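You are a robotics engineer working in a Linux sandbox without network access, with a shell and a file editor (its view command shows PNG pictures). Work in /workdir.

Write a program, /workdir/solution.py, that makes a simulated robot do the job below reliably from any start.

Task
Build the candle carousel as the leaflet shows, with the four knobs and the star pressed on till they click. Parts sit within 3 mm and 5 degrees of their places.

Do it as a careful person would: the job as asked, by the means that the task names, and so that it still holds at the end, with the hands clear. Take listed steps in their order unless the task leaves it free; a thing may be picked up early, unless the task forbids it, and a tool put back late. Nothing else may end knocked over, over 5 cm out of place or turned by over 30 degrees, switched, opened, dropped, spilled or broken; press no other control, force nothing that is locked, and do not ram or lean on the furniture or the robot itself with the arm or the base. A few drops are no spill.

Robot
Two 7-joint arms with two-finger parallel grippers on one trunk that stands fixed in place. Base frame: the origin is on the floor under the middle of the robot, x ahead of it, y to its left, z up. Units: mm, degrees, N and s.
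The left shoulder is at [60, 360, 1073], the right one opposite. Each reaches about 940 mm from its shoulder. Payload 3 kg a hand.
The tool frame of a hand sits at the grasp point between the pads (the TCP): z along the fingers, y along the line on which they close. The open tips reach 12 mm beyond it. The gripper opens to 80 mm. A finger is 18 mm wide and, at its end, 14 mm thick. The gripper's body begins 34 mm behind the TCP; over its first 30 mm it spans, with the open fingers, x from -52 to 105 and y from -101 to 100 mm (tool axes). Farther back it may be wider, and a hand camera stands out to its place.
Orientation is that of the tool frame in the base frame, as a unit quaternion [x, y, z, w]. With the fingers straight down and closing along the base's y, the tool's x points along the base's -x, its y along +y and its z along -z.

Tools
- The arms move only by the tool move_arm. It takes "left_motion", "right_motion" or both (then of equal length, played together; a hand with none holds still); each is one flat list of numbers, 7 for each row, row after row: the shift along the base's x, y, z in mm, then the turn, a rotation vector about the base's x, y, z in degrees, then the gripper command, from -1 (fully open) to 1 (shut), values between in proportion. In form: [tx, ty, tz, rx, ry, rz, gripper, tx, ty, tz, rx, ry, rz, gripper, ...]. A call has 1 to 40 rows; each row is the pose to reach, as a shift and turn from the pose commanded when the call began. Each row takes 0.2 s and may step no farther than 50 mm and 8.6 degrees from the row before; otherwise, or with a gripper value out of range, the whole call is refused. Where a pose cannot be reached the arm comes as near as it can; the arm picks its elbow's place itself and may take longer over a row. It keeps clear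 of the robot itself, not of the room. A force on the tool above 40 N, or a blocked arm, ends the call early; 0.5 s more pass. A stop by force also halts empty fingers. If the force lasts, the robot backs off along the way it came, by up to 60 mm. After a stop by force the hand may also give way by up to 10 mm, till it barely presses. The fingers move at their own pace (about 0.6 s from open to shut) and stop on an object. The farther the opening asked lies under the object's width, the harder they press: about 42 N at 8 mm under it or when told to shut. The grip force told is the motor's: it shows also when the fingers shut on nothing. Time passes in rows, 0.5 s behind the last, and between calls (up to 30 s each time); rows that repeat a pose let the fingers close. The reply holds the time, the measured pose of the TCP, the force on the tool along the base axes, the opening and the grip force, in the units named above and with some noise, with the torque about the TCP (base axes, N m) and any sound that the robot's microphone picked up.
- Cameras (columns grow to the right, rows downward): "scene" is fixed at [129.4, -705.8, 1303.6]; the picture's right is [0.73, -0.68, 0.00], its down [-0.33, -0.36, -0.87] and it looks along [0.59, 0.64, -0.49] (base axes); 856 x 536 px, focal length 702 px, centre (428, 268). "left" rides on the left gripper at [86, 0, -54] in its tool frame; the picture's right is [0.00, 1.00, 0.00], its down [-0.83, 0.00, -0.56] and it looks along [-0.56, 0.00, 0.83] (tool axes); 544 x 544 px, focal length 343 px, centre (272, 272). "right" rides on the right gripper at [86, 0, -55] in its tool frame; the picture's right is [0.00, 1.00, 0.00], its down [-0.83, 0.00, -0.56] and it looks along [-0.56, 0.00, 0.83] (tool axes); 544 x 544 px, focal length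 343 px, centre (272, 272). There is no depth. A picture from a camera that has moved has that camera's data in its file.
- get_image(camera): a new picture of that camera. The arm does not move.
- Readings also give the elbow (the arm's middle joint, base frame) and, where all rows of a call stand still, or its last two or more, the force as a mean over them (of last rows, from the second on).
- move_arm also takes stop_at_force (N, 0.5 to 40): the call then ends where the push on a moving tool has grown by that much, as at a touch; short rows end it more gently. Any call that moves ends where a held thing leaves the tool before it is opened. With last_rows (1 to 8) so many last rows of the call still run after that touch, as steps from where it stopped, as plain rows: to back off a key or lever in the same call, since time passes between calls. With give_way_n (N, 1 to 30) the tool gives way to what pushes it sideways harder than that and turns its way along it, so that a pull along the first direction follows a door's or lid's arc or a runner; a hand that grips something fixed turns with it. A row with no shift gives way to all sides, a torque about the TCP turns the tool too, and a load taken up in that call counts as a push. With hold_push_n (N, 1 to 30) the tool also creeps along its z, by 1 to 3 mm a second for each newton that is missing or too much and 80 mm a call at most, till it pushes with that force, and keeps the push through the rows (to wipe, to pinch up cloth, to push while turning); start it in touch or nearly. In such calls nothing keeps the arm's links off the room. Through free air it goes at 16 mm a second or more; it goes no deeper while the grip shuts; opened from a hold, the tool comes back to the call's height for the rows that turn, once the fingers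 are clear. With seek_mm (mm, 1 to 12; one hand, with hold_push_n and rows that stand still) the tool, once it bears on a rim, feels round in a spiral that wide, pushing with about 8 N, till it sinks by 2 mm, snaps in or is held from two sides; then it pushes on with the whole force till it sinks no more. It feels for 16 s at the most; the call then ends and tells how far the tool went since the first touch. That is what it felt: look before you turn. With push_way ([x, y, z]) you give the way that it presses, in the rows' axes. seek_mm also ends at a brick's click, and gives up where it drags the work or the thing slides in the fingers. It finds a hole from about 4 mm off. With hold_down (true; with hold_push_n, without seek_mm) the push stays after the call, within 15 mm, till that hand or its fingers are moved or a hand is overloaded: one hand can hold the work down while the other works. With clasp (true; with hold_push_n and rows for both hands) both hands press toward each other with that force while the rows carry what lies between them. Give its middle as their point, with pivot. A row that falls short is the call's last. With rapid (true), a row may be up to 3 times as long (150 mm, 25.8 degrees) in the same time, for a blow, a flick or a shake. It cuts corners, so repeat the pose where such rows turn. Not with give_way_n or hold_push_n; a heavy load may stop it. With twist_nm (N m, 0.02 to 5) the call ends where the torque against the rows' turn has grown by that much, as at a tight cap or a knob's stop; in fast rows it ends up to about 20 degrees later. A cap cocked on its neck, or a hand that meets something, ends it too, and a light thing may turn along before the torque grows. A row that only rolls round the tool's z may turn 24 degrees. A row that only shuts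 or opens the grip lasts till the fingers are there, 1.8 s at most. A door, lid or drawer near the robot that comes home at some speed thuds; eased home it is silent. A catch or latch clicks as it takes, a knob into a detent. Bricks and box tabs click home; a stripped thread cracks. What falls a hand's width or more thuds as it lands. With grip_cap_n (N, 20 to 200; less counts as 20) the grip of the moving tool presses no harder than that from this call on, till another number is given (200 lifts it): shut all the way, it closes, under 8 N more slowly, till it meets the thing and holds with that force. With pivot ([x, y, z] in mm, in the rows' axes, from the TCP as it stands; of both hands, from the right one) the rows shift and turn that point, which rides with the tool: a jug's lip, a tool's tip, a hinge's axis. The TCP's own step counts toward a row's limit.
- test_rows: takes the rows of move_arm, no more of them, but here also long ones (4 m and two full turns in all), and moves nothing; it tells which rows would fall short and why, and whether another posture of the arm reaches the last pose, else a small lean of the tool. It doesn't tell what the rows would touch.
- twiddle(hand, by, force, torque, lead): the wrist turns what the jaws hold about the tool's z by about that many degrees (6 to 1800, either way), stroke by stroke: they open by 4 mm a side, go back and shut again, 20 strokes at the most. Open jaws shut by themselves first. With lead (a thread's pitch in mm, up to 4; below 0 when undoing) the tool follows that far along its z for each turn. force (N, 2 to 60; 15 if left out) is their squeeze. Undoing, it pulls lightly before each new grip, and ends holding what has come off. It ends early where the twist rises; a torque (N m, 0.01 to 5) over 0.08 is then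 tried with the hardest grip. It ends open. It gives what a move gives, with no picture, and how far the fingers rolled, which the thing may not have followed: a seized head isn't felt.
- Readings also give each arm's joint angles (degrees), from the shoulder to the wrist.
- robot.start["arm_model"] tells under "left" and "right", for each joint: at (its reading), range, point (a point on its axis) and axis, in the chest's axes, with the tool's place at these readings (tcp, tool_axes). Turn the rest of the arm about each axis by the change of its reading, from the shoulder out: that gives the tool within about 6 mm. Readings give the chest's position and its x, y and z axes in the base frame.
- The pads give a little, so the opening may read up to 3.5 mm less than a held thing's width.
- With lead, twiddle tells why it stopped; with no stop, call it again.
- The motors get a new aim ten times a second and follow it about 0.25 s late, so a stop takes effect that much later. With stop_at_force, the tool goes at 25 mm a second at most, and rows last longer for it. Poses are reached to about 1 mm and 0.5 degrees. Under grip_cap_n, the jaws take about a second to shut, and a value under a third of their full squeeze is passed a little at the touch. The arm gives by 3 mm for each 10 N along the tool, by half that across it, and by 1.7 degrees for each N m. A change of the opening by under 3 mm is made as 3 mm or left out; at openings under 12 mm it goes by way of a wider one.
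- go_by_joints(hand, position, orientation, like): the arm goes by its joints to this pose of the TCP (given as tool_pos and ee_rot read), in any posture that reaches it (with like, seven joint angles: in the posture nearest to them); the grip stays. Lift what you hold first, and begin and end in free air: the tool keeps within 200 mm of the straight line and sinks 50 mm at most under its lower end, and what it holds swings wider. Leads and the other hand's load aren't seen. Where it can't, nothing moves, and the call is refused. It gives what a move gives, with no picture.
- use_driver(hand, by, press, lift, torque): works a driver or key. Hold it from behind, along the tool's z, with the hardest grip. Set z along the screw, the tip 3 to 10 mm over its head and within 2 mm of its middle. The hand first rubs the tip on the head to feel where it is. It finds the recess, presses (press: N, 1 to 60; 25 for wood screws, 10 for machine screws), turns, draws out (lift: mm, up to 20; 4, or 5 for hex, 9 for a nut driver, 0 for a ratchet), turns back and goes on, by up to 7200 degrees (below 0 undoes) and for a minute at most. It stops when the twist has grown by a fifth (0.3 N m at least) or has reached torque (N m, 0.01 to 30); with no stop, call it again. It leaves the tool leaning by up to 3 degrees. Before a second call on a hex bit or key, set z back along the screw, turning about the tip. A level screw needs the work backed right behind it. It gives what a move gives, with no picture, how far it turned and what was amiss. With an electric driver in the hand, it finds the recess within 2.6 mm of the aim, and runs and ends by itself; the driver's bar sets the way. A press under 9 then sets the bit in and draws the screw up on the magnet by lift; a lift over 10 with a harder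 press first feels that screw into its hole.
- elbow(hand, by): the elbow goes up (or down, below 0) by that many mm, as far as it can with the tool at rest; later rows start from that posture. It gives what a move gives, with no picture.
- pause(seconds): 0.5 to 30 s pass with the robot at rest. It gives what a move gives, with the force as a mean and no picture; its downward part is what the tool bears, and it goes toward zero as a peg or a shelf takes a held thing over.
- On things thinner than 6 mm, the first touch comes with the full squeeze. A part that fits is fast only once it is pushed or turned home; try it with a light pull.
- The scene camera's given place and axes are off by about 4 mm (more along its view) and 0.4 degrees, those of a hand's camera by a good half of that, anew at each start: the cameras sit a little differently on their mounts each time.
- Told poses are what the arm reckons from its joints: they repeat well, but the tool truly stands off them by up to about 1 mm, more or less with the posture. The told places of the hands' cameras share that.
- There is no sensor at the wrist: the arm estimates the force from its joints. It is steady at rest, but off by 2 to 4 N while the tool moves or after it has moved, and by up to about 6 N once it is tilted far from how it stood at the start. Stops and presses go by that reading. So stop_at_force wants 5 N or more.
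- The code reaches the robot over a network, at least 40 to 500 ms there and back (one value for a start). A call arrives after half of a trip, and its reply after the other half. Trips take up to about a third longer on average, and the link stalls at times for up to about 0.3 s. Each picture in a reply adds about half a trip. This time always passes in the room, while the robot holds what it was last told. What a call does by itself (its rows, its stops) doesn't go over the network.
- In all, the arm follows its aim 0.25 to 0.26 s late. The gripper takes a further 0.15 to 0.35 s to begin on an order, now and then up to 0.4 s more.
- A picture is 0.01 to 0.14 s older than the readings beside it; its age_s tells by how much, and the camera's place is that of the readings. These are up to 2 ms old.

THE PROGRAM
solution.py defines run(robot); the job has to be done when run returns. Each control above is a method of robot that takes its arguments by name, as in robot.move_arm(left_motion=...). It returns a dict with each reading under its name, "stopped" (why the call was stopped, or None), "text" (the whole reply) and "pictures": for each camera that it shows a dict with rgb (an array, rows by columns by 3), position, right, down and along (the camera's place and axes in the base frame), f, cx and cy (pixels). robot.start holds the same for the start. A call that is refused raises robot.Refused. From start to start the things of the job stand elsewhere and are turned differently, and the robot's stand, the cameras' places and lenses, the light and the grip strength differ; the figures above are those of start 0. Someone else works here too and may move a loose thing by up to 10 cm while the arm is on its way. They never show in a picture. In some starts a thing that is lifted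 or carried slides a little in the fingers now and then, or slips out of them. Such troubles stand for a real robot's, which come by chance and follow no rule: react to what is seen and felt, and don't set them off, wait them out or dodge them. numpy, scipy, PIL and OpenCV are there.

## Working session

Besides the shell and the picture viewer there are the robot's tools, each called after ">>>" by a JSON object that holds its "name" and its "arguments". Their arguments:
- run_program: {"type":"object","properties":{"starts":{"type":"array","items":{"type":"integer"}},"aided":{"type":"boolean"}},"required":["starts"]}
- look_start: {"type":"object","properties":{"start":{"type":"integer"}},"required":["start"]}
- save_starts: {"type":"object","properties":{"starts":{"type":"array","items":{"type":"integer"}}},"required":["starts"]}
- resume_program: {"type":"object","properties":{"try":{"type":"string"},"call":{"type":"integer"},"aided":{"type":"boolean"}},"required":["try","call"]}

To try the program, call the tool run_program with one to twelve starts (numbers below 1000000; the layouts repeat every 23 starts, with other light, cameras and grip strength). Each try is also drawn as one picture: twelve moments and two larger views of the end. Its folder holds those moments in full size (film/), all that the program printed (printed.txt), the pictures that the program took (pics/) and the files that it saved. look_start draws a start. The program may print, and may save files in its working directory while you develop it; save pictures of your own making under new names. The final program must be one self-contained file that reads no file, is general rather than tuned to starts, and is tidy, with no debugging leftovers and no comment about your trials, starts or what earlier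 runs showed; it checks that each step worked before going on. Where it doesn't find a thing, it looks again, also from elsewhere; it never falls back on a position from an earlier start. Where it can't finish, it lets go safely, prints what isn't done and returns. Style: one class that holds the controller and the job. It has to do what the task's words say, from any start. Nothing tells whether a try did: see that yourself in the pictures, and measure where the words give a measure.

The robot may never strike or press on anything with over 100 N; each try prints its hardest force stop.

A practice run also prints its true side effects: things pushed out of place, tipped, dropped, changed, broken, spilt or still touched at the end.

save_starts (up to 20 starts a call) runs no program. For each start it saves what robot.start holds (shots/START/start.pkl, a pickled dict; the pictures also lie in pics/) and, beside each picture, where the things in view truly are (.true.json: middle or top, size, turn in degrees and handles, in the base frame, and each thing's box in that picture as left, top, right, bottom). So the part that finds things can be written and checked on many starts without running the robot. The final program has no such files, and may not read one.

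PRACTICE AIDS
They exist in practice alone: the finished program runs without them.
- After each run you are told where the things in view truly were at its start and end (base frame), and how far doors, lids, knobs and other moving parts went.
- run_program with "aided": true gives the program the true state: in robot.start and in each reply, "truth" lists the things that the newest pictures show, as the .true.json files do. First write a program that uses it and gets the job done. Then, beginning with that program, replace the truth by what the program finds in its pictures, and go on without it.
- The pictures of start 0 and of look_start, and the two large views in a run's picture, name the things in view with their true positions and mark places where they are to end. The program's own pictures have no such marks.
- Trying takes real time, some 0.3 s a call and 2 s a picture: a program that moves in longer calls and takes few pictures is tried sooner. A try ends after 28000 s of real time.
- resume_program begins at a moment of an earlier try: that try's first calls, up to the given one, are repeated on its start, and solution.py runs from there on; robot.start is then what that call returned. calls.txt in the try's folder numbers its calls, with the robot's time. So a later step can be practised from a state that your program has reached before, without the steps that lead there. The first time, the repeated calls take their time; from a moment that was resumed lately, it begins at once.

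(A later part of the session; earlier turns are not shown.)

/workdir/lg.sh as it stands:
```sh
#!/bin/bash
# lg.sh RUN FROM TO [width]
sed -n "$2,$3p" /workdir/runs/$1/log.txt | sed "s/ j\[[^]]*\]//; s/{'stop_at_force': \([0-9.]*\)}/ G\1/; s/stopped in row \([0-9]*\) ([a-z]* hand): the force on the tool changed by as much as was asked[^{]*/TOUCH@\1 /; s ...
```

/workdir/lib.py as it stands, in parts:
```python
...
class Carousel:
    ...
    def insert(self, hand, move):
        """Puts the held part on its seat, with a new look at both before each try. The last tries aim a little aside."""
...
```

```bash
cd /workdir; sed -n 420,703p src/g_job.py
```

```text
        kind = hand.held.kind
        self.travel(hand, shifted(goal @ inverse(hand.held.pose), 10 * UP))
        self.measure_held(hand, self.look(hand))
        self.feel_to(hand, shifted(goal @ inverse(hand.held.pose), -1.0 * UP), force=6.0)
        where = self.let_go(hand)
        if angle(where[:3, 2], UP) < 25:
            where = pose(where[:3, 3], swing(where[:3, 2], UP)) @ pose(turn=where[:3, :3])
        self.things.append(Record(kind=kind, pose=where, seat=None))
        self.rise(hand, 40)

    def tool_for(self, hand, seat_pose, like):
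        """The tool pose that puts the held part on a seat, turned about as in the pose like."""
        yaws = PARTS[hand.held.kind].yaws
        yaw = heading((inverse(seat_pose) @ like @ hand.held.pose)[:3, 0])
        return seat_pose @ standing((0, 0, 0), yaw if yaws > 4 else round(yaw / 90) * 90) @ inverse(hand.held.pose)

    def short_of(self, hand, tool):
        return self.tool(hand)[2, 3] - tool[2, 3]

    def push(self, hand, *forces):
        """Pushes straight down with each force in turn, unless the part has snapped in."""
        for force in forces:
            if not self.snapped:
                bearing = max(self.reading[hand.name + "_force"][2], 0)
                self.feel_to(hand, shifted(self.tool(hand), -(force + 10) * UP), slow_from=50, force=max(force - bearing, 5))

    def enter(self, hand, tool):
        """Lowers the held part onto its seat, feels round for the hole if need be, and pushes it home. A knob or star
        that was taken lying would swing in the fingers, so it is only set on, and is tried nearer and farther."""
        this = PARTS[hand.held.kind]
        caught = 16 if hand.held.kind == "brace" else this.entry - 4.5
        gingerly = this.clicks and hand.held.move.style.lying
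        for farther in (0, 2.2, -2.2) if gingerly else (0,):
            aim = shifted(tool, farther * unit(np.cross(tool[:3, 1], UP)))
            self.feel_to(hand, shifted(aim, (this.entry + 7) * UP), slow_from=0)
            self.feel_to(hand, shifted(aim, -4 * UP), slow_from=min(this.entry + 12, 45))
            if self.short_of(hand, aim) > min(caught, 9.5) and not (self.snapped or gingerly):
                self.follow(hand, [self.tool(hand)] * 2, hold_push_n=12, push_way=[0, 0, -1], seek_mm=4)
            if self.short_of(hand, aim) < caught:
                self.push(hand, *(() if gingerly else this.pushes))
                return True
            self.rise(hand, 18)
        return False

    def insert(self, hand, move):
        """Puts the held part on its seat, with a new look at both before each try. The last tries aim a little aside."""
        kind, this = hand.held.kind, PARTS[hand.held.kind]
        tool = move.goal @ inverse(hand.held.pose)
        self.travel(hand, shifted(tool, (this.entry + 28) * UP))
        for attempt in range(5):
            self.feel_to(hand, shifted(tool, (this.entry + (16 if attempt else 28)) * UP), slow_from=0)
            view = self.look(hand)
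            if not self.measure_held(hand, view, bumped=attempt > 0):
                raise RuntimeError(f"the {kind} has turned in the hand")
            tool = self.tool_for(hand, self.measure_seat(kind, move.seat, view), tool)
            self.review(view)
            if side_room(room_over(self.heights()), spread([tool], hand_points(move.style.opening)))[0] < 0:
                raise RuntimeError(f"the {kind} has slid too far in the hand")
            if self.enter(hand, shifted(tool, 1.5 * (attempt > 1) * toward(120 * attempt))):
                return
        raise RuntimeError(f"the {kind} does not go on")

    def seat_part(self, hand, move):
        """Brings the held part home and makes sure that it is."""
        thing = Record(kind=hand.held.kind, pose=move.goal, seat=move.seat, home=False)
        self.unchecked.append(thing)
        self.snapped = False
        self.insert(hand, move)
        seat = self.seat_pose(thing.kind, thing.seat)
        thing.pose = seat @ standing((0, 0, 0), heading((inverse(seat) @ self.let_go(hand))[:3, 0]))
        self.rise(hand, 45)
        view, expected, thing.home = self.look(hand), self.base().pose, self.snapped
        self.follow_base(view)
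        self.carry_along([thing], self.base().pose @ inverse(expected))
        if not self.check_seat(thing, [view]):
            raise RuntimeError(f"the {thing.kind} is not in its seat")
        self.review(view)

    def check_seat(self, thing, views=()):
        """Whether a part is in the seat that it was brought to. It is home once it has clicked or, if it has no
        catch, once it is seen to be down. Till then it gets up to two pushes."""
        this = PARTS[thing.kind]
        self.things.append(thing)
        for pushes in range(3):
            height = self.stands_at(thing, views) if views and not pushes else None
            if height is None or height > 2.5:
                height = self.stands_at(thing, self.look_at(apply(thing.pose, this.shape.middle)))
            if height is None:
                self.forget(thing)
                return False
            thing.home = thing.home if this.clicks else height < 2.5
            if this.lying and not thing.home and pushes < 2:
                thing.home = self.press_on_top(thing, height)
            if thing.home:
                break
        self.unchecked = [other for other in self.unchecked if (other.kind, other.seat) != (thing.kind, thing.seat)]
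        return True

    def press_on_top(self, thing, height):
        """Presses a part into its seat with the tips of the shut fingers. Tells whether it clicked."""
        this = PARTS[thing.kind]
        top = apply(thing.pose, (this.shape.skin[:, 2].max() + max(height, 0)) * UP)
        tools = np.array([pose(top) @ hand_turn(azimuth, tilt) @ pose((0, 0, -12))
                          for azimuth, tilt in product(range(0, 360, 15), (0, 10, 20))])
        cost = effort(self.shoulders, room_over(self.heights(thing)), tools, 0)
        arm, best = np.unravel_index(cost.argmin(), cost.shape)
        hand, self.snapped = self.hands[arm], False
        if cost.min() < np.inf:
            hand.opening = 0.0
            self.travel(hand, shifted(tools[best], 15 * UP))
            self.feel_to(hand, shifted(tools[best], -6 * UP), slow_from=20)
            self.push(hand, *this.pushes)
            self.rise(hand, 25)
        return self.snapped

    # ------------------------------------------------------------ the job

    def spots_for(self, thing, top):
        """Free places to set a part down, outside the lane of the base."""
        base, bare = self.base().pose[:3, 3], self.ground.bare & (top == self.ground.floor)
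        bare[cells(base - (0, 125, 0))[0]:cells(base + (0, 125, 0))[0]] = False
        return free_spots(bare, top, PARTS[thing.kind].shape.radius * 0.6, thing.pose[:2, 3], (620, base[1]))

    def plan_for(self, thing, later=None):
        top, goals = self.heights(thing), (later or self).seat_goals(thing.kind)
        return plan(thing.kind, thing.pose, goals, self.spots_for(thing, top), self.shoulders, room_over(top, self.tried),
                    later and room_over(later.heights(thing)))

    def seat_goals(self, kind):
        """Goals in the free seats. Those behind the others, as seen from the arm, are cheaper."""
        shoulder = self.shoulders[0 if kind == "tree" else 1]
        away = {seat: length(self.seat_pose(kind, seat)[:2, 3] - shoulder[:2]) for seat in self.free_seats(kind)}
        return [(self.seat_pose(kind, seat) @ turn, (max(away.values()) - away[seat]) / 20, seat)
                for seat in away for turn in turns_about(PARTS[kind].yaws)]

    def shove(self, thing):
        """Pushes a part that the fingers cannot get round into the open. Tells whether there was a way to."""
        push = plan_shove(thing.kind, thing.pose, self.ground.table, self.shoulders,
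                          room_over(self.heights(thing), self.tried))
        if push.cost == np.inf:
            return False
        hand = self.hands[push.arm]
        hand.opening, self.misses = 0.0, 0
        self.tried.append(push.tool)
        self.travel(hand, shifted(push.tool, 20 * UP))
        if self.feel_to(hand, push.tool, force=6):
            self.feel_to(hand, shifted(push.tool, push.shift), slow_from=50, force=8)
            thing.pose = shifted(thing.pose, 0.8 * (self.tool(hand) - push.tool)[:3, 3] * (1, 1, 0))
        self.rise(hand, 30)
        return True

    def move_on(self, thing, later=None):
        """Brings a part into its seat, or a step nearer to it. Tells whether there was a way to.
        A lying part that the fingers have missed three times is first pushed to lie otherwise."""
        if self.misses > 2 and thing.pose[2, 2] < 0.7 and self.shove(thing):
            return True
        move = self.plan_for(thing, later)
        if move.cost == np.inf:
            return self.shove(thing)
        self.tried.append(move.start @ move.style.grasp)
        hand = self.pick(thing, move)
        self.tried.append(move.goal @ move.style.grasp)
        self.rise(hand, 22, 5.0)
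        if move.seat is None:
            self.set_down(hand, move.goal)
        else:
            self.seat_part(hand, move)
            self.tried = []
        return True

    def advance(self, kind):
        """Goes on with the part of a kind that is the easiest to put in place."""
        if len(self.all_of(kind)) == len(self.seated(kind)):
            self.search_carousel(kind)
        loose = [thing for thing in self.all_of(kind) if thing.seat is None]
        if not loose:
            raise RuntimeError(f"a {kind} cannot be found")
        if len(loose) > 1:
            loose.sort(key=lambda thing: self.plan_for(thing).cost)
        self.inspect(loose[0])
        if not self.move_on(loose[0]):
            raise RuntimeError(f"there is no way to take the {kind}")

    def hemmed_in(self, thing, later):
        """Whether a part, turned a little either way, would later be much harder to get at than it is now."""
        turned = [standing(thing.pose[:3, 3], yaw) @ pose(turn=thing.pose[:3, :3]) for yaw in (-10, 0, 10)]
        now = access(thing.kind, [thing.pose], self.shoulders, room_over(self.heights(thing)))[0]
        return access(thing.kind, turned, self.shoulders, room_over(later.heights(thing))).max() >= max(now + 3, 9)

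    def bring_out(self):
        """Moves a knob or the star now if the grown carousel would be in the way of it. Tells whether it did."""
        for thing in [thing for thing in self.things if PARTS[thing.kind].clicks and self.early_moves < 6]:
            later = self.foreseen(thing.kind, self.base().pose)
            if self.hemmed_in(thing, later):
                self.inspect(thing)
                if self.hemmed_in(thing, later) and self.move_on(thing, later):
                    self.early_moves += 1
                    return True
        return False

    def working_place(self):
        """A place for the base near the table's front edge and clear of the mats."""
        place = self.base().pose[:3, 3]
        rows, columns = np.nonzero(depth_in(self.ground.table & (self.ground.floor == TABLE)) > 107)
        options = np.vstack([place_of(rows, columns), place[:2]])
        cost = abs(options[:, 0] - 640) + abs(options[:, 1] - place[1]) * 2
        return np.r_[options[cost.argmin()], place[2]]

    def clear_lane(self, goal):
        """Sets aside the parts that lie on the base or in its way."""
        lane = np.linspace(self.base().pose[:2, 3], goal[:2], 12)
        for thing in [thing for thing in self.things if PARTS[thing.kind].topples]:
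            points = apply(thing.pose, PARTS[thing.kind].shape.skin)
            gaps = np.linalg.norm(points[:, None, :2] - lane, axis=2).min(0)
            if gaps[0] < 95 or gaps.min() < min(107, gaps[0] - 1):
                self.inspect(thing)
                self.move_on(thing, self.foreseen(thing.kind, pose(goal, self.base().pose[:3, :3])))

    def draw_base_near(self):
        """Slides the base toward the table's front edge, so that both arms reach all round it."""
        base, goal = self.base(), self.working_place()
        self.clear_lane(goal)
        if length(goal - base.pose[:3, 3]) > 15:
            self.inspect(base)
            goals = [(pose(goal, base.pose[:3, :3]) @ turn, 0, 0) for turn in turns_about(4)]
            move = best_moves("base", [base.pose], goals, self.shoulders, room_over(self.heights(base)))[0]
            if move.cost < np.inf:
                hand = self.pick(base, move)
                self.rise(hand, 1.5)
                self.feel_to(hand, shifted(self.tool(hand), (goal - base.pose[:3, 3]) * (1, 1, 0)), force=12)
                self.feel_to(hand, shifted(self.tool(hand), -2 * UP))
                where = self.let_go(hand)
                base.pose = level(where)
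                self.things.insert(0, base)
                self.rise(hand, 30)
        self.inspect(base)
        self.base_in_reach = True

    def free_hands(self):
        """Puts back what a hand still holds, and opens fingers that are shut."""
        for hand in self.hands:
            if hand.held:
                self.set_down(hand, hand.held.move.start)
            elif hand.opening == 0:
                self.set_opening(hand, min(self.width(hand) + 12, 80))
                self.rise(hand, 30)

    def unfinished(self):
        return [kind for kind in PARTS if self.free_seats(kind)]

    def next_step(self, in_doubt):
        if in_doubt:
            self.free_hands()
            self.take_stock()
        if not self.base_in_reach:
            self.draw_base_near()
        for kind in self.unfinished()[:1]:
            if kind != "pillar" or self.seated(kind) or not self.bring_out():
                self.advance(kind)

    def attempt(self, step, *arguments):
        """Runs a step and tells whether it got through."""
        try:
            step(*arguments)
        except (RuntimeError, ValueError, self.robot.Refused) as hitch:
            print("Hitch:", hitch)
            return False
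        return True

    def build(self):
        """Works through the leaflet. After a hitch it takes stock again; it gives up where many tries bring nothing."""
        tries, went_well = np.zeros(1 + sum(len(this.seats) for this in PARTS.values()), int), False
        while self.unfinished() and tries[len(self.assembly())] < 12:
            tries[len(self.assembly())] += 1
            went_well = self.attempt(self.next_step, not went_well)
        self.attempt(self.free_hands)
        for hand in self.hands:
            self.attempt(self.park, hand)
        undone = self.unfinished() + [f"{thing.kind} (not quite home)" for thing in self.assembly()[1:] if not thing.home]
        print("Not done: " + ", ".join(undone) if undone else "The carousel is built.")


def run(robot):
    Carousel(robot).build()
```

```bash
cd /workdir; ./lg.sh 047_start88 715 770 230; echo ------; ./lg.sh 047_start73 640 690 230
```

```text
  #278 723s r n14 d(128.9 -209.0 -32.0) -> [822.5, -120.8, 878.2] F[0.8, 0.0, -0.7] w80.0  
    view 78 (822.5 -121.1 878.7 | t167.8 az31 yaw-149.8)
  #280 727s r n14 d(5.0 -19.2 -3.6) -> [827.3, -140.0, 875.4] F[1.6, 0.4, 0.9] w80.0  
    view 79 (827.2 -140.7 875.7 | t155.9 az74 yaw-105.3)
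   = pillar(834.2 -115.1 749.8 | t0.2 az74 yaw-0.0)
 < plan_for move[0.4 arm1 seat2 open34 pick(834.4 -114.7 857.3 | t162.2 az45 yaw-135.0) put(586.5 180.6 867.5 | t162.0 az19 yaw-160.7)]
 > pick pillar(834.2 -115.1 749.8 | t0.2 az74 yaw-0.0) [1022]
  #282 731s r n11 d(7.1 25.3 7.2) -> [834.7, -114.8, 882.8] F[1.5, 0.2, -1.7] w34.4  
    view 80 (834.7 -115.1 883.1 | t162.1 az46 yaw-134.8)
  #284 735s r n13 d(-0.2 0.0 -25.5) G6 -> [834.6, -114.7, 856.9] F[0.3, 0.2, 0.2] w34.4  
  #285 737s r n3 d(0.0 0.0 0.0) -> [834.7, -115.2, 856.9] F[0.8, 0.2, 0.6] w16.6  
     fit pick 0.62/922 (834.1 -115.3 749.8 | t0.3 az53 yaw-0.0) d[-0.2 -0.1 -0. ]
  #286 738s r n6 d(0.0 0.0 22.0) -> [834.7, -114.9, 878.9] F[-0.4, 0.7, -0.7] w16.6  
 > seat_part right [1032]
  > insert right [1032]
  #287 744s r n24 d(-248.2 295.5 62.5) -> [587.0, 180.4, 941.8] F[1.3, 0.5, 1.4] w16.6  
  #288 746s r n7 d(-0.5 0.2 -32.7) G7.0 -> [585.4, 180.9, 908.8] F[1.2, 1.1, 0.1] w16.6  
    view 81 (585.4 180.4 909.0 | t161.9 az20 yaw-160.7)
     fit measure_held 0.67/966 (585.3 182.0 802.4 | t0.9 az-97 yaw19.3) d[-0.3  1.3  0.4]
   < measure_held True
    > follow_base .  [1044]
     fit follow_base 0.60/1987 (640.7 133.8 739.3 | t0.0 az-38 yaw-85.7) d[ 0.3 -0.2 -0.7]
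    < follow_base True
   < measure_seat (587.1 179.8 760.0 | t0.0 az0 yaw-85.7)
  #290 750s r n5 d(2.1 -0.9 -21.2) G7.0 -> [587.8, 179.9, 887.7] F[0.9, 0.7, -0.4] w16.6  
  #291 755s r n21 d(-0.3 0.1 -25.1) G7.0 -> [587.9, 180.7, 866.7] F[1.4, -0.3, 0.7] w16.4 TOUCH@21 
   > push right 13  [1060]
  #292 757s r n20 d(0.0 0.0 -23.0) G12.3 -> [588.0, 181.4, 866.8] F[0.8, -0.2, 1.3] w16.4 TOUCH@8 
  #293 759s r n3 d(0.0 0.0 0.0) -> [588.3, 180.3, 866.8] F[0.7, -0.9, -0.2] w34.4  
  < let_go (587.6 181.4 760.2 | t0.1 az-86 yaw19.2)
  #294 760s r n5 d(0.0 0.0 45.0) -> [587.6, 180.3, 911.6] F[-0.1, 0.8, -0.5] w34.4  {'heard': 'thud, thud'}
    view 82 (587.7 180.1 911.9 | t162.4 az17 yaw-160.4)
  > follow_base .  [1075]
     fit follow_base 0.59/2197 (640.5 132.0 739.5 | t0.0 az-48 yaw-85.6) d[ 0.3 -0.2 -0.5]
  < follow_base True
  > check_seat pillar(586.9 178.0 760.0 | t0.0 az0 yaw19.3) .  [1076]
   > stands_at pillar(586.9 178.0 760.0 | t0.0 az0 yaw19.3) .  [1076]
     fit stands_at 0.09/806 (591.0 177.3 762.9 | t0.7 az157 yaw19.3) d[ 4.1 -0.7 -1.1]
  #296 767s r n27 d(-137.6 -630.3 138.4) -> [450.2, -449.5, 1050.2] F[0.9, 0.4, -0.9] w34.4  
  #297 769s r n1 d(0.0 0.0 0.0){'hand': 'right', 'position': [450.0, -450.0, 1050.0], 'orientation': [0, 1, 0, 0], 'like': [0, -25, 0, 147, 0, 58, 0]} -> [449.9, -450.0, 1050.3] F[1.0, 0.4, -0.7] w34.4  
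  #298 774s l n17 d(137.0 -272.1 -160.5) -> [586.7, 177.7, 888.4] F[-1.2, -0.6, 0.9] w79.9  
    view 83 (587.3 177.7 888.6 | t179.8 az-10 yaw-179.9)
  #300 778s l n16 d(0.2 0.3 0.6) -> [587.3, 177.9, 889.6] F[-1.8, -0.3, 0.5] w79.9  
    view 84 (587.5 178.4 889.8 | t179.8 az36 yaw104.7)
   > stands_at pillar(586.9 178.0 760.0 | t0.0 az0 yaw19.3) .  [1094]
     fit stands_at 0.04/1541 (584.2 178.5 759.6 | t1.8 az20 yaw19.3) d[-2.7  0.5 -0.4]
  < check_seat False
!! seat_part: RuntimeError('the pillar is not in its seat')
!! advance: RuntimeError('the pillar is not in its seat')
> free_hands   [1094]
> take_stock   [1094]
------
 < plan_for move[0.8 arm1 seat1 open34 pick(825.1 -109.5 857.5 | t162.0 az45 yaw-135.0) put(742.7 102.6 867.5 | t162.0 az6 yaw-174.2)]
 > pick pillar(825.1 -109.5 750.0 | t0.0 az-41 yaw0.0) [915]
  #262 676s r n18 d(11.5 -6.2 9.4) -> [824.7, -109.7, 888.6] F[0.0, -1.4, 1.1] w34.2  
    view 74 (824.6 -109.6 888.8 | t161.9 az44 yaw-134.9)
  #264 680s r n14 d(0.5 0.1 -31.1) G6 -> [825.7, -109.5, 857.7] F[-0.6, -0.2, 0.9] w34.2  
  #265 682s r n3 d(0.0 0.0 0.0) -> [825.7, -109.6, 857.8] F[-0.5, -0.2, 1.0] w16.5  
     fit pick 0.64/899 (824.9 -109.9 750.1 | t0.1 az30 yaw0.0) d[-0.2 -0.4  0. ]
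  #266 684s r n6 d(0.0 0.0 22.0) -> [825.5, -108.7, 879.5] F[0.9, -1.6, 1.3] w16.5  
 > seat_part right [927]
  > insert right [927]
  #267 687s r n14 d(-82.8 211.3 49.7) -> [742.5, 102.4, 929.3] F[0.4, -0.3, 1.8] w16.5  
  #268 689s r n5 d(0.2 0.2 -19.5) G7.0 -> [742.2, 102.5, 909.5] F[0.3, 0.8, 2.9] w16.5  
    view 75 (742.4 102.3 909.4 | t162.2 az5 yaw-174.3)
     fit measure_held 0.64/947 (741.5 101.8 802.0 | t0.2 az93 yaw5.6) d[-0.6  0.1  0.4]
   < measure_held True
    > follow_base .  [934]
     fit follow_base 0.62/1600 (684.7 61.0 739.2 | t0.0 az-56 yaw-99.3) d[ 0.4 -0.  -0.8]
    < follow_base True
   < measure_seat (742.1 102.3 760.0 | t0.0 az0 yaw-99.3)
  #270 692s r n5 d(0.8 -0.1 -21.1) G7.0 -> [743.5, 101.9, 889.0] F[0.1, -2.1, 1.9] w16.5  
  #271 697s r n21 d(-0.5 0.5 -25.6) G7.0 -> [743.7, 102.7, 868.0] F[1.3, -1.7, 2.3] w16.5 TOUCH@21 
   > push right 13  [947]
  #272 699s r n20 d(0.0 0.0 -23.0) G10.7 -> [745.0, 103.4, 867.8] F[3.2, -1.4, 0.5] w16.5 TOUCH@9 
  #273 701s r n3 d(0.0 0.0 0.0) -> [744.0, 103.2, 868.0] F[3.8, -0.8, 0.1] w33.6  {'heard': 'thud'}
  < let_go (743.9 103.6 760.4 | t0.2 az-69 yaw6.0)
  #274 702s r n5 d(0.0 0.0 45.0) -> [743.6, 102.9, 912.5] F[2.4, 0.6, 2.1] w33.6  
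    view 76 (743.4 102.6 912.8 | t162.3 az6 yaw-174.0)
  > follow_base .  [959]
     fit follow_base 0.60/1602 (684.0 60.7 739.3 | t0.0 az-69 yaw-99.1) d[ 0.3 -0.  -0.7]
  < follow_base True
  > check_seat pillar(741.3 102.1 760.0 | t0.0 az0 yaw6.2) .  [959]
   > stands_at pillar(741.3 102.1 760.0 | t0.0 az0 yaw6.2) .  [959]
     fit stands_at 0.12/739 (741.4 103.2 759.4 | t1.1 az77 yaw6.2) d[ 0.1  1.  -0.6]
  #276 709s r n28 d(-293.6 -552.9 137.5) -> [450.0, -450.0, 1050.1] F[2.3, 1.2, -0.2] w33.6  
  #277 711s r n1 d(0.0 0.0 0.0){'hand': 'right', 'position': [450.0, -450.0, 1050.0], 'orientation': [0, 1, 0, 0], 'like': [0, -25, 0, 147, 0, 58, 0]} -> [450.2, -449.9, 1049.9] F[0.4, -0.2, 2.6] w33.6  
  #278 716s l n21 d(287.2 -334.6 -163.1) -> [737.5, 115.2, 887.6] F[-0.3, 0.8, -1.5] w79.5  
    view 77 (737.4 115.0 887.6 | t168.0 az-76 yaw105.0)
  #280 720s l n18 d(3.8 -13.1 1.4) -> [741.8, 101.8, 888.7] F[-0.2, -0.6, -1.0] w79.5  
    view 78 (741.6 101.6 888.7 | t179.8 az161 yaw179.8)
   > stands_at pillar(741.3 102.1 760.0 | t0.0 az0 yaw6.2) .  [974]
     fit stands_at 0.07/1508 (747.0 104.0 756.9 | t1.8 az178 yaw6.2) d[ 5.7  1.9 -3.1]
  < check_seat False
!! seat_part: RuntimeError('the pillar is not in its seat')
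!! advance: RuntimeError('the pillar is not in its seat')
> free_hands   [974]
> take_stock   [974]
```

```bash
cd /workdir; cat src/c_parts.py; cat harness.py
```

```text
# ---------------------------------------------------------------- the parts and the hand

TABLE, MAT = 740.0, 8.0

# Middle and half width of each colour in saturation, hue and brightness.
TONES = {
    "any": ((0, 0, 0), (99, 99, 99)),
    "red": ((1.00, -0.80, 4.0), (0.60, 0.52, 9.0)),
    "green": ((-0.03, 0.72, 4.0), (0.32, 0.45, 9.0)),
    "white": ((0.06, 0.06, 5.3), (0.22, 0.16, 0.7)),
    "steel": ((0.10, 0.06, 4.5), (0.32, 0.20, 9.0)),
    "dark": ((0.07, 0.05, 3.5), (0.40, 0.30, 1.1)),
    "wood": ((0.56, 0.21, 4.5), (0.15, 0.14, 9.0)),
    "brass": ((1.55, 0.73, 4.5), (0.88, 0.45, 9.0)),
    "brown": ((0.55, -0.05, 4.0), (0.28, 0.15, 9.0)),
    "blue": ((-0.34, 0.08, 4.0), (0.20, 0.18, 9.0)),
    "table": ((0.76, 0.25, 4.5), (0.20, 0.15, 9.0)),
}
COLOURS = list(TONES)

PILLAR_RING, CANDLE_RING, PEG_RING = 70.7, 82.0, 33.2


def base_shape():
    disc = lathe([(0, 0), (101, 0), (101, 16), (99, 18), (0, 18)], "brown")
    bush = [(0, 18), (11.75, 18), (11.75, 36), (4.8, 36), (3.3, 34.5), (3.3, 19), (0, 19)]
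    socket = [(0, 18), (12, 18), (12, 33.5), (5.8, 33.5), (4.3, 32), (4.3, 18.5), (0, 18.5)]
    cup = [(0, 18), (16, 18), (16, 20), (10.3, 20), (10.3, 34.5), (8.3, 34.5), (7.3, 33.5), (7.3, 20), (0, 20)]
    return make_shape(disc, lathe(bush, "brass"),
                      *[lathe(socket, "red", PILLAR_RING * toward(45 + 90 * k)) for k in range(4)],
                      *[lathe(cup, "brass", CANDLE_RING * toward(90 * k)) for k in range(4)])


def spindle_shape():
    shaft = [(0, 0), (2, 0), (3, 1), (3, 16), (4, 16), (4, 131), (2.7, 132), (2.7, 164.5), (1.5, 166), (0, 166)]
    return make_shape(tube(0, 11, 16, 22, "brass"), lathe(shaft, "steel"))


def turntable_shape():
    peg = [(0, 6), (3, 6), (3, 16), (2, 17), (0, 17)]
    return make_shape(lathe([(4.5, 1.5), (6, 0), (48.6, 0), (48.6, 6), (4.5, 6)], "white"), tube(4.5, 10, 6, 26, "wood"),
                      *[lathe(peg, "wood", PEG_RING * toward(120 * k)) for k in range(3)])


def tree_shape():
    trunk = [(0, 11), (3.4, 11), (3.4, 1.2), (4.6, 0), (8.8, 0), (8.8, 13), (0, 13)]
    crown = [(0, 13), (12.5, 13), (12.5, 23), (7, 25.5), (10, 25.5), (10, 33), (3.75, 37), (7.4, 37), (0.4, 54), (0, 54)]
    return make_shape(lathe(crown, "green"), lathe(trunk, "brown"))


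def candle_shape():
    return make_shape(lathe([(0, 0), (6, 0), (7, 1), (7, 53.5), (3, 60), (0, 60)], "red"))


def pillar_shape():
    return make_shape(lathe([(0, 0), (3, 0), (4, 1), (4, 14), (9, 14), (9, 24), (6, 27.25), (8.5, 31), (6, 34.5),
                             (9, 50), (8.25, 66), (6, 82), (8.5, 86), (6, 90), (9, 93), (9, 109), (4, 109), (4, 127),
                             (3, 128), (0, 128)], "wood"))


def brace_shape():
    arm = [(10, -7.5), (64, -7.5), (64, 7.5), (10, 7.5)]
    return make_shape(tube(4.8, 14, 0, 16, "red"),
                      *[tube(4.4, 11.5, 0, 8, "red", PILLAR_RING * toward(90 * k)) for k in range(4)],
                      *[plate(arm, 0, 8, "red", standing((0, 0, 0), 90 * k)) for k in range(4)])


def knob_shape():
    dome = [(9.6 * np.cos(a), 10.3 + 10.6 * np.sin(a)) for a in np.radians(np.arange(0, 90, 15))]
    return make_shape(lathe([(0, 9), (4.3, 9), (4.3, 1.2), (5.4, 0), (9.6, 0), *dome, (0, 20.9)], "wood"))


def fan_shape():
    blade = [(10, -3), (79.7, -16.2), (82.5, -13.5), (82.5, 13.5), (79.7, 16.2), (10, 3)]
    return make_shape(tube(2.8, 11.5, 0, 22, "wood"),
                      *[plate(blade, -1, 1, "wood", standing((0, 0, 12.2), 36 * k) @ pose(turn=(20, 0, 0)))
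                        for k in range(10)])


def star_shape():
    """Its middle is that of the plate, about which it looks nearly the same in five turns."""
    points = [(6.8 if k % 2 else 15.5) * toward(90 + 36 * k)[:2] for k in range(10)]
    shape = make_shape(lathe([(0, 9), (2.9, 9), (2.9, 1.2), (4.1, 0), (7.3, 0), (7.8, 0.5), (7.8, 12.7), (0, 18)], "brass"),
                       plate(points, -1.9, 1.9, "brass", pose((0, 0, 24), (90, 0, 0))))
    shape.middle, shape.radius = 24 * UP, 26.0
    return shape


def grip(at, width, dip, turns=24, azimuths=(0,), tilts=(-45, -32, -20, -10, 0, 10, 18, 25, 30, 34), asides=(0,), price=0):
    """A way to hold a part: the point between the pads, the width there, how far below it the fingers reach, in how
    many like places round the part it is found, the ways in which the fingers may point, and how far off the point."""
    return Record(at=np.array(at, float), width=width, dips=np.atleast_1d(dip), turns=turns, azimuths=azimuths,
                  tilts=tilts, asides=asides, price=price)


def crosswise(height, width, dip, turns=24, **more):
    """A grip on the sides of a lying part."""
    return grip((0, 0, height), width, dip, turns, (90, 270), **more)


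def lengthwise(long, dip, turns=24):
    """A grip on the ends of a lying part, to get it away from an edge that it has rolled against."""
    return grip((0, 0, long / 2), long, dip, turns, (0, 180), (-15, 0, 15), (0, -4, 4), 3)


def part(shape, host, seats, entry, upright, lying=(), tilts=(0,), period=0, lean=2.0, topples=None, holder=None,
         yaws=24, clicks=False):
    """A kind of part.

    host: the kind that it goes on. seats: its places on the base (for trees, on the turntable).
    entry: how far it goes down from where it meets the host. upright, lying: its grips. tilts: how it may rest.
    period: the turn after which it looks the same (0 if round). lean: how far it may lean when upright.
    topples: the lean up to which it rights itself (None if it cannot stand). holder: the cup that it comes in.
    yaws: in how many turns it may sit in its seat."""
    return Record(shape=shape, host=host, seats=seats, entry=entry, upright=upright, lying=lying, tilts=tilts,
                  period=period, lean=lean, topples=topples, holder=holder, yaws=yaws, clicks=clicks,
                  pushes=(20, 30) if clicks else (13,))


def ring_of(count, radius, height, first=0.0):
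    return [pose(radius * toward(first + 360 * k / count) + height * UP) for k in range(count)]


def holder_shape(radius, height, bore):
    return make_shape(tube(bore, radius, -2, height - 2, "table"))


PARTS = {
    "base": part(base_shape(), None, [np.eye(4)], 0, grip((0, 0, 29), 23.5, 8, 4, (0, 22, 45, 67)), period=90, lean=0.02),
    "spindle": part(spindle_shape(), "base", ring_of(1, 0, 20), 16, grip((0, 0, 145), 5.4, 10), [crosswise(115, 8, 3)],
                    (0, 93), holder=holder_shape(10, 16, 3.5)),
    "turntable": part(turntable_shape(), "spindle", ring_of(1, 0, 42), 144,
                      grip((PEG_RING, 0, 12), 6, 4.5, 3, (150, 165, 180, 195, 210)), period=120, lean=8, topples=0),
    "tree": part(tree_shape(), "turntable", ring_of(3, PEG_RING, 6), 11, grip((0, 0, 18), 25, 4),
                 [crosswise(20, 25, (10, 7, 3)), lengthwise(54, 8)], (0, 92), topples=8),
    "candle": part(candle_shape(), "base", ring_of(4, CANDLE_RING, 21), 14, grip((0, 0, 44), 14, 9),
                   [crosswise(42, 14, 5.5), lengthwise(60, 5)], (0, 90), topples=0, holder=holder_shape(14, 14, 7.5)),
    "pillar": part(pillar_shape(), "base", ring_of(4, PILLAR_RING, 20, 45), 14, grip((0, 0, 101), 18, 8),
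                   [crosswise(101, 18, 7), crosswise(54, 18, 7, price=2), crosswise(19, 18, 7, price=4)],
                   (0, 90), holder=holder_shape(11, 16, 4.5)),
    "brace": part(brace_shape(), "pillar", [standing((0, 0, 129), 45)], 60, grip((42, 0, 4), 15, (10, 6, 2.5), 4, (0, 180)),
                  period=90, lean=6, topples=0, yaws=4),
    "knob": part(knob_shape(), "brace", ring_of(4, PILLAR_RING, 137, 45), 11, grip((0, 0, 6), 19, 4.3),
                 [crosswise(11, 19, (8.3, 4.5)), lengthwise(21, 7)], (0, 28, 90, 152, 180), topples=16, clicks=True),
    "fan": part(fan_shape(), "spindle", ring_of(1, 0, 154), 33, grip((0, 0, 19), 23, 2.5, 10, (0, 18)),
                period=36, lean=6, topples=0),
    "star": part(star_shape(), "fan", ring_of(1, 0, 176.5), 11, grip((0, 0, 26), 3.8, 7, 2, asides=(0, -5, 5)),
                 [crosswise(29, 29.5, 2.5, 1, price=2), crosswise(0.5, 15.6, (9, 5.5), 1, tilts=(-20, -10, 0, 10, 20)),
                  crosswise(3, 15.6, 6, 1, tilts=(-45, -32, 32)), lengthwise(39.5, 3.5, 1)],
                 (0, 103.3, -75.5), period=180, topples=18, clicks=True),
}

DOWN = pose(turn=(0, 180, 0))
CAMERA = pose((85.7, 0, -54), (0, -34.24, 0)) @ pose(turn=(0, 0, 90))


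def pad_edges(opening):
    """The straight edges of both finger pads that the hand's camera sees, in the tool frame."""
    rows = []
    for side in (1, -1):
        for a, b, out in (((8.7, 9, 10.0), (8.7, 3, 10.0), UP), ((10.16, 9.3, -5), (10.16, 9.3, 7), (0, side, 0)),
                          ((6, 7.98, -6.46), (-7, 7.98, -6.46), (0, side, 0)),
                          ((-8.7, 9.5, -5.33), (-8.7, 3, -5.33), (-1, 0, 0))):
            a, b = (np.add(end, (0, opening / 2, 0)) * (1, side, 1) for end in (a, b))
            eye, out = unit(CAMERA[:3, 3] - a), 0.1 * np.array(out)
            rows.append(edge_rows(along(a, b, 0.7), unit(b - a), out + eye, out - eye, 0.7))
    rows = np.vstack(rows)
    return Record(pieces=(), point=rows[:, :3], tangent=rows[:, 3:6], side_a=rows[:, 6:9], side_b=rows[:, 9:12],
                  span=rows[:, 12], colour=np.full(len(rows), COLOURS.index("dark")), sharp=np.ones(len(rows), bool))


@lru_cache(None)
def fingers(opening):
    """Both fingers in the tool frame."""
    pad, shank = [(0, -7), (15, -7), (14, 12), (0, 12)], [(7, -7), (17, -40), (29, -40), (15, -7)]
    frame = pose(turn=[[0, 0, 1], [1, 0, 0], [0, 1, 0]])
    return make_shape(*[plate(np.add(outline, (opening / 2, 0))[::side] * (side, 1), -10.5, 10.5, "any", frame)
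                        for side in (1, -1) for outline in (pad, shank)])
"""dev wrapper: logs calls, fits and views of lib.Carousel"""
import os
os.environ['OMP_NUM_THREADS']='1'; os.environ['OPENBLAS_NUM_THREADS']='1'
import sys, gzip, json, pickle, time, traceback, shutil, importlib.util
import numpy as np, cv2
cv2.setNumThreads(1)
MAXH=int(open('/workdir/maxh.txt').read())
def load():
    shutil.copy('/workdir/lib.py','lib_used.py')
    sp=importlib.util.spec_from_file_location('lib','lib_used.py'); m=importlib.util.module_from_spec(sp); sys.modules['lib']=m; sp.loader.exec_module(m); return m
def ps(L,p): return '(%.1f %.1f %.1f | t%.1f az%.0f yaw%.1f)'%(*p[:3,3],L.angle(p[:3,2],L.UP),L.heading(p[:3,2]),L.heading(p[:3,0]))
class Spy:
    def __init__(s,robot,log,L): s.r=robot; s.start=robot.start; s.Refused=robot.Refused; s.log=log; s.n=0; s.truth=None; s.L=L
    def __getattr__(s,name):
        f=getattr(s.r,name)
        def call(**kw):
            s.n+=1
            try: r=f(**kw)
            except s.r.Refused as e: s.log('  #%d REFUSED %s %s'%(s.n,name,e)); raise
            if name=='get_image': s.truth=r.get('truth'); return r
            pass
            h='left' if 'left_motion' in kw or kw.get('hand')=='left' else 'right'
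            if h+'_tool_pos' not in r: s.log('  #%d %s %s'%(s.n,name,r['text'])); return r
            std=('tool_pos','ee_rot','_force','torque','width','angles','elbow',"z of",'position','axes','mean force')
            ex={k:v for k,v in r.items() if not k.endswith(std) and not k.startswith('stop') and k not in('text','time_s','truth','pictures')}
            m=kw.get(h+'_motion',[0]*7); o={k:v for k,v in kw.items() if not k.endswith('_motion')}
            s.log('  #%d %.0fs %s n%d d(%.1f %.1f %.1f)%s -> %s F%s w%.1f j%s %s %s'%(s.n,r['time_s'],h[0],len(m)//7,*m[-7:-4],o or '',r[h+'_tool_pos'],r[h+'_force'],r[h+'_grip_width'],[round(a) for a in r[h+'_joint angles']],r['stopped'] or '',ex or ''))
            return r
        return call
def number(): return int(os.getcwd().split('start')[-1].split('/')[0]) if 'start' in os.getcwd() else 0
def make(robot):
    L=load(); out=open('log.txt','w'); t0=time.time(); stack=[]
    def log(t): out.write(t+'\n'); out.flush()
    spy=Spy(robot,log,L); C=L.Carousel; dump=open('views.pkl','wb'); count=[0]; hitches=[0]; fits=[]
    def short(a):
        if isinstance(a,np.ndarray): return ps(L,a) if a.shape==(4,4) else str(np.round(a,1))
        if hasattr(a,'name'): return a.name
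        if hasattr(a,'kind'): return a.kind+ps(L,a.pose)
        if hasattr(a,'style'): return 'move[%.1f arm%d seat%s open%d pick%s put%s]'%(a.cost,a.arm,a.seat,a.style.opening,ps(L,a.start@a.style.grasp),ps(L,a.goal@a.style.grasp))
        if hasattr(a,'cost'): return 'nomove'
        if isinstance(a,(str,int,float,bool,np.bool_)) or a is None: return str(a)
        return '.'
    def wrap(name):
        f=getattr(C,name)
        def g(self,*a,**k):
            if name=='advance':
                os.makedirs('states',exist_ok=True); log('STATE call %d'%spy.n)
                with gzip.open('states/%d.pkl'%spy.n,'wb',1) as f_: pickle.dump(dict({k:v for k,v in vars(self).items() if k not in('robot','log','reading','holders') and not callable(v)},holders=[([k for k in L.PARTS if L.PARTS[k].holder is s][0],p) for s,p in self.holders],reading={k:v for k,v in self.reading.items() if k not in('pictures','truth')}),f_)
            log('%s> %s %s  [%.0f]'%(' '*len(stack),name,' '.join(map(short,a)),time.time()-t0)); stack.append(name)
            if name=='free_hands':
                hitches[0]+=1
                if hitches[0]>MAXH+1: raise KeyError('too many hitches')
            n0=len(fits)
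            try: r=f(self,*a,**k)
            except Exception as e:
                log('!! %s: %r'%(name,e))
                if not isinstance(e,RuntimeError): log(traceback.format_exc())
                raise
            finally:
                stack.pop()
                if name=='follow_base' and fits: log(fits[-1][1])
                elif name in('measure_held','stands_at','follow_turntable','measure_seat') and fits: log(max(fits)[1])
                elif name in('pick',) and fits:
                    log(fits[0][1])
                    if fits[1:]: log(max(fits[1:])[1])
                del fits[:]
            if name=='take_stock':
                for t in self.things: log('   stock %s seat %s'%(short(t),t.seat))
                pickle.dump(('stock',[(t.kind,t.pose,t.seat) for t in self.things],self.ground),dump)
            elif name=='inspect': log('   = '+short(a[0]))
            elif r is not None and not hasattr(r,'name') and short(r)!='.': log('%s< %s %s'%(' '*len(stack),name,short(r)))
            return r
        setattr(C,name,g)
    for n in ('search_carousel','take_stock','inspect','measure_held','follow_base','measure_seat','stands_at','check_seat','press_on_top','seat_part','push','free_hands','clear_lane','working_place','pick','set_down','insert','press','plan_for','advance','draw_base_near','recover','let_go','look_at','clear_way','shove','follow_turntable','bring_out','make_room'):
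        if hasattr(C,n): wrap(n)
    fit=L.fit
    def fit2(shape,start,views,*a,**k):
        r=fit(shape,start,views,*a,**k)
        if sys._getframe(1).f_code.co_name in('follow_base','measure_held','measure_seat','stands_at','pick','<genexpr>') and stack and stack[-1] in('measure_held','measure_seat','stands_at','pick','follow_base','follow_turntable'):
            fits.append((r.score,'     fit %s %.2f/%.0f %s d%s'%(stack[-1],r.share,r.seen,ps(L,r.pose),np.round(r.pose[:3,3]-start[:3,3],1))))
        return r
    L.fit=fit2
    st=C.still_there
    def still(self,thing,views):
        if thing.seat is not None and len(views)==1:
            m=L.apply(thing.pose,L.PARTS[thing.kind].shape.middle); r=L.measure(thing.kind,thing.pose,L.best_views(views,m,4),L.beside(self.placed(thing),m))
            if r.share<0.36 and r.seen>40: log('     review %s %.2f/%d'%(short(thing),r.share,r.seen))
        return st(self,thing,views)
    C.still_there=still
    vo=C.view_of; seen=set()
    def view_of(self,hand,pic):
        v=vo(self,hand,pic)
        if hand.balance:
            pickle.dump(('view',dict(i=count[0],call=spy.n,hand=hand.name,png=cv2.imencode('.png',v.rgb)[1],pic={k:x for k,x in pic.items() if k!='rgb'},pose=v.pose,tool=v.tool,w=self.width(hand),balance=hand.balance,stack=list(stack),truth=spy.truth,
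                things=[(t.kind,t.pose,t.seat) for t in self.things],held=hand.held and (hand.held.kind,hand.held.pose))),dump); dump.flush()
            if 'take_stock' not in stack:
                log('    view %d %s'%(count[0],ps(L,v.tool)))
            count[0]+=1
        return v
    C.view_of=view_of
    if robot.start.get('time_s',0)>1:
        run_,call=json.load(open('/workdir/resume.json')); c=C.__new__(C); vars(c).update(pickle.load(gzip.open('/workdir/runs/%s/states/%d.pkl'%(run_,call)))); c.robot=spy; spy.n=call
        c.holders=[(L.PARTS[k].holder,p) for k,p in c.holders]; ts=c.take_stock; first=[1]
        c.take_stock=lambda: first.pop() if first else ts(); c.unchecked=c.unchecked or []; c.snapped=False; c.resumed=True; c.tried=[]; vars(c).setdefault('early_moves',0); c.misses=0; [vars(t).setdefault('home',True) for t in c.things]
    else: c=C(spy)
    c.log=log
    return L,c
def run(robot):
    L,c=make(robot)
    try:
        if (getattr(c,'resumed',0) or 4600<=number()<4800) and os.path.exists('/workdir/exp.py'):
            g=dict(vars(L),ps=lambda p:ps(L,p),NUMBER=number()); exec(open('/workdir/exp.py').read(),g); g['experiment'](c)
        else: c.build()
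    except Exception: c.log(traceback.format_exc()); print(traceback.format_exc()[-90:])
def scout(robot):
    """survey, then close looks at the small parts"""
    L,c=make(robot); c.take_stock()
    for t in c.all_of('knob')+c.all_of('star')+[t for t in c.all_of('tree') if t.pose[2,2]<0.7]:
        try: c.inspect(t)
        except RuntimeError as e: pass
full=run
def run(robot):
    s=int(os.getcwd().split('start')[-1].split('/')[0]) if 'start' in os.getcwd() else 0
    try: (scout if 2300<=s<2323 else full)(robot)
    except Exception: print(traceback.format_exc()[-600:])
```

```bash
cd /workdir; cat sv.py; python sv.py 047_start88 81 84; cp v/m.png v/m88.png; python sv.py 047_start73 75 78; cp v/m.png v/m73.png; ls runs/047_start73 runs/047_start73/film | head -40
```

```text
"""sv.py RUN i j k ... : montage of views with the model overlaid"""
from ana import *
D=load(sys.argv[1]); raw='-r' in sys.argv
ims=[(mk(D.raw[int(i)]).rgb if raw else overlay(D.raw[int(i)])) for i in sys.argv[2:] if i!='-r']
mont(ims,'v/m.png',3 if len(ims)!=4 else 2,scale=0.8 if len(ims)>2 else 1)
runs/047_start73:
__pycache__
calls.txt
film
film.png
lib_used.py
log.txt
pics
printed.txt
solution.py
states
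views.pkl

runs/047_start73/film:
00_0s.png
01_40s.png
02_123s.png
03_184s.png
04_258s.png
05_411s.png
06_574s.png
07_920s.png
08_1078s.png
09_1271s.png
10_1577s.png
11_1817s.png
```

View /workdir/v/m88.png

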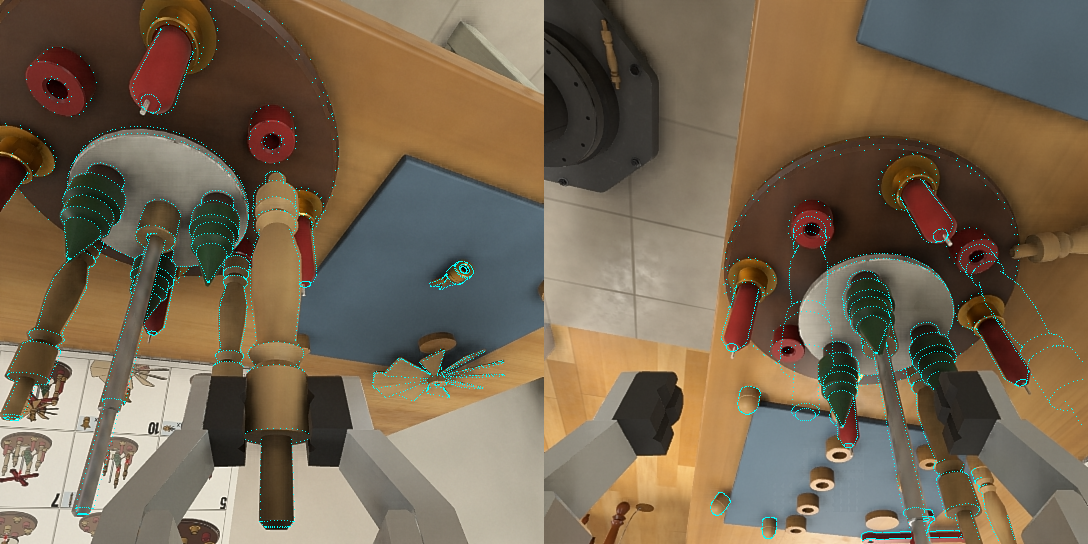

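View /workdir/v/m73.png

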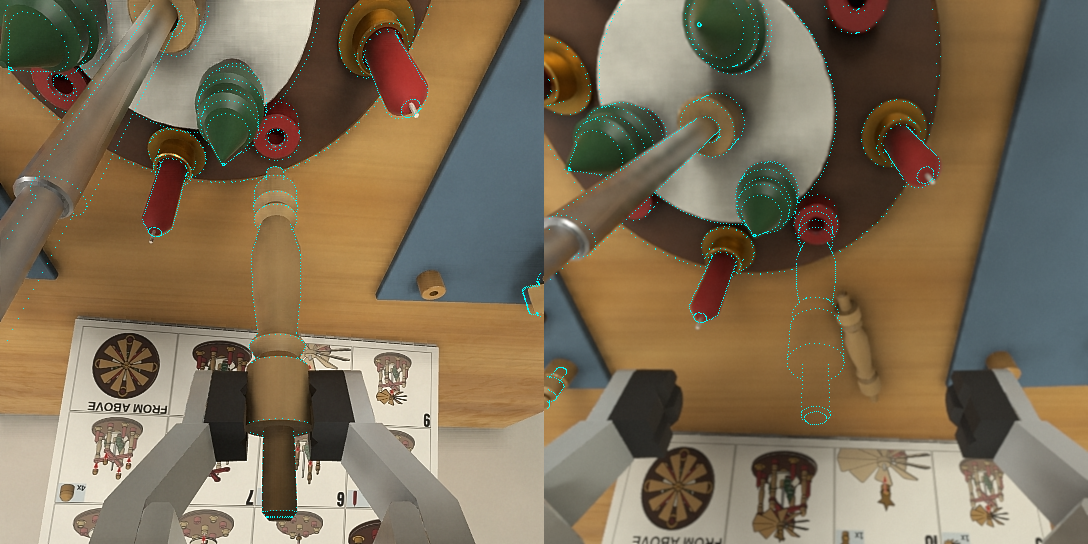

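```bash
cd /workdir; cat stub.py; sed -n 268,276p runs/047_start73/calls.txt | cut -c1-260; cat > raw.py <<'EOF'
import numpy as np, json
def run(robot):
    g=dict(np=np); exec(open('/workdir/exp2.py').read(),g); g['go'](robot)
EOF
cat > rawlib.py <<'EOF'
import numpy as np
def show(tag,r,h='right'):
    print(tag,r['time_s'],r[h+'_tool_pos'],r[h+'_force'],r[h+'_ft_torque'],r[h+'_grip_width'],r[h+'_finger_force'],(r['stopped'] or '')[:30],r.get('heard',''))
def truth(robot,cam='right',kinds=('pillar','base')):
    r=robot.get_image(camera=cam)
    for t in r.get('truth') or []:
        if any(k in str(t.get('name')) for k in kinds): print('   ',{k:v for k,v in t.items() if k not in('box',)})
    return r
EOF
cat > exp2.py <<'EOF'
import sys; sys.path.insert(0,'/workdir')
from rawlib import *
def go(robot):
    show('start',robot.start)
    r=robot.move_arm(right_motion=[0,0,0,0,0,0,1-34/40]*3); show('open',r)
    truth(robot)
EOF
cp raw.py solution.py
```

```text
import sys; sys.path.insert(0,'/workdir')
from harness import run
268 688.6 s move_arm
269 688.7 s get_image
270 691.9 s move_arm
271 696.9 s move_arm
272 699.2 s move_arm
273 700.7 s move_arm
274 702.3 s move_arm
275 702.4 s get_image
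276 709.3 s move_arm
```

>>> {"name": "resume_program", "arguments": {"try": "047_start73", "call": 272, "aided": true}}

```text
start 73: the program ran to its end; ended at 701 s after 2 calls; force stops 0; side effects: none; picture: runs/048_start73/film.png
truly, at the start (base frame, mm): carousel base middle [788.0, 61.0, 758.0], turned -99.0 degrees; steel spindle middle [882.0, 249.0, 833.0], turned -87.0 degrees; white turntable middle [631.0, 464.0, 763.0], turned 47.0 degrees; fir tree middle [749.0, 231.0, 775.0], turned 23.0 degrees; fir tree middle [651.0, 287.0, 775.0], turned 170.0 degrees; fir tree middle [766.0, 280.0, 775.0], turned 170.0 degrees; turned pillar middle [885.0, -110.0, 814.0], turned -90.0 degrees; turned pillar middle [885.0, -165.0, 814.0], turned -90.0 degrees; turned pillar middle [825.0, -110.0, 814.0], turned -90.0 degrees; turned pillar middle [825.0, -165.0, 814.0], turned -90.0 degrees; red cross brace middle [910.0, -319.0, 756.0], turned 26.0 degrees; little red candle middle [730.0, -120.0, 778.0], turned -90.0 degrees; little red candle middle [730.0, -186.0, 778.0], turned -90.0 degrees; little red candle middle [730.0, -252.0, 778.0], turned -90.0 degrees; little red candle middle [730.0, -318.0, 778.0], turned -90.0 degrees; fan wheel middle [826.0, 399.0, 767.0], turned -87.0 degrees
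truly, at the end (base frame, mm): carousel base middle [684.0, 61.0, 758.0], turned -99.0 degrees; steel spindle middle [684.0, 61.0, 843.0], turned -142.0 degrees; white turntable middle [684.0, 61.0, 795.0], turned 127.0 degrees; fir tree middle [654.0, 73.0, 815.0], turned -33.0 degrees; fir tree middle [711.0, 81.0, 815.0], turned 40.0 degrees; fir tree middle [689.0, 29.0, 815.0], turned -125.0 degrees; turned pillar middle [885.0, -110.0, 814.0], turned -90.0 degrees; turned pillar middle [885.0, -165.0, 814.0], turned -90.0 degrees; turned pillar middle [868.0, 137.0, 749.0], turned -74.0 degrees; turned pillar middle [825.0, -165.0, 814.0], turned -90.0 degrees; red cross brace middle [910.0, -319.0, 756.0], turned 27.0 degrees; little red candle middle [697.0, 141.0, 791.0], turned -145.0 degrees; little red candle middle [765.0, 48.0, 791.0], turned 52.0 degrees; little red candle middle [604.0, 74.0, 791.0], turned -54.0 degrees; little red candle middle [671.0, -19.0, 791.0], turned -55.0 degrees; fan wheel middle [822.0, 401.0, 767.0], turned -87.0 degrees
start 699.2 [744.8, 103.2, 867.9] [3.2, -1.4, 0.5] [0.04, 0.37, 0.14] 16.5 37.8 stopped in row 9 (right hand): 
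open 700.9 [744.0, 103.2, 867.6] [3.8, -0.9, 0.1] [0.23, 0.45, 0.13] 33.6 0.0  thud
    {'name': 'carousel base', 'centre': [684.0, 61.0, 758.0], 'size': [202.0, 202.0, 36.0], 'yaw': -99.0, 'tilt': 0, 'foot_top_z': [740.0, 776.0]}
    {'name': 'turned pillar', 'centre': [885.0, -110.0, 814.0], 'size': [18.0, 18.0, 128.0], 'yaw': -90.0, 'tilt': 0, 'foot_top_z': [750.0, 878.0]}
    {'name': 'turned pillar', 'centre': [885.0, -165.0, 814.0], 'size': [18.0, 18.0, 128.0], 'yaw': -90.0, 'tilt': 0, 'foot_top_z': [750.0, 878.0]}
    {'name': 'turned pillar', 'centre': [868.0, 137.0, 749.0], 'size': [18.0, 18.0, 128.0], 'yaw': -74.0, 'tilt': 90, 'foot_top_z': [738.0, 760.0]}
    {'name': 'turned pillar', 'centre': [825.0, -165.0, 814.0], 'size': [18.0, 18.0, 128.0], 'yaw': -90.0, 'tilt': 0, 'foot_top_z': [750.0, 878.0]}
```

```bash
cd /workdir; cat > rawlib.py <<'EOF'
import numpy as np, cv2
def show(tag,r,h='right'):
    print(tag,r['time_s'],r[h+'_tool_pos'],r[h+'_force'],r[h+'_ft_torque'],r[h+'_grip_width'],r[h+'_finger_force'],(r['stopped'] or '')[:18],r.get('heard',''))
def truth(robot,cam='right',kinds=('pillar','base'),save=None):
    r=robot.get_image(camera=cam)
    if save: cv2.imwrite('/workdir/v/'+save,r['pictures'][cam]['rgb'][...,::-1])
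    print('   ',[(t['name'][-6:],t['centre'],t['tilt'],t['yaw']) for t in r.get('truth') or [] if any(k in t['name'] for k in kinds) and not(t['centre'][2]==814)])
    return r
EOF
cat > exp2.py <<'EOF'
import sys; sys.path.insert(0,'/workdir')
from rawlib import *
def go(robot):
    show('start',robot.start); print(robot.start['text'])
    truth(robot,save='a.png'); truth(robot,'scene',save='b.png')
    for k in range(3):
        r=robot.pause(seconds=1); show('pause',r)
    truth(robot,save='c.png')
    r=robot.move_arm(right_motion=[0,0,0,0,0,0,1-34/40]*3); show('open',r)
    truth(robot)
EOF
```

```text
(no output)
```

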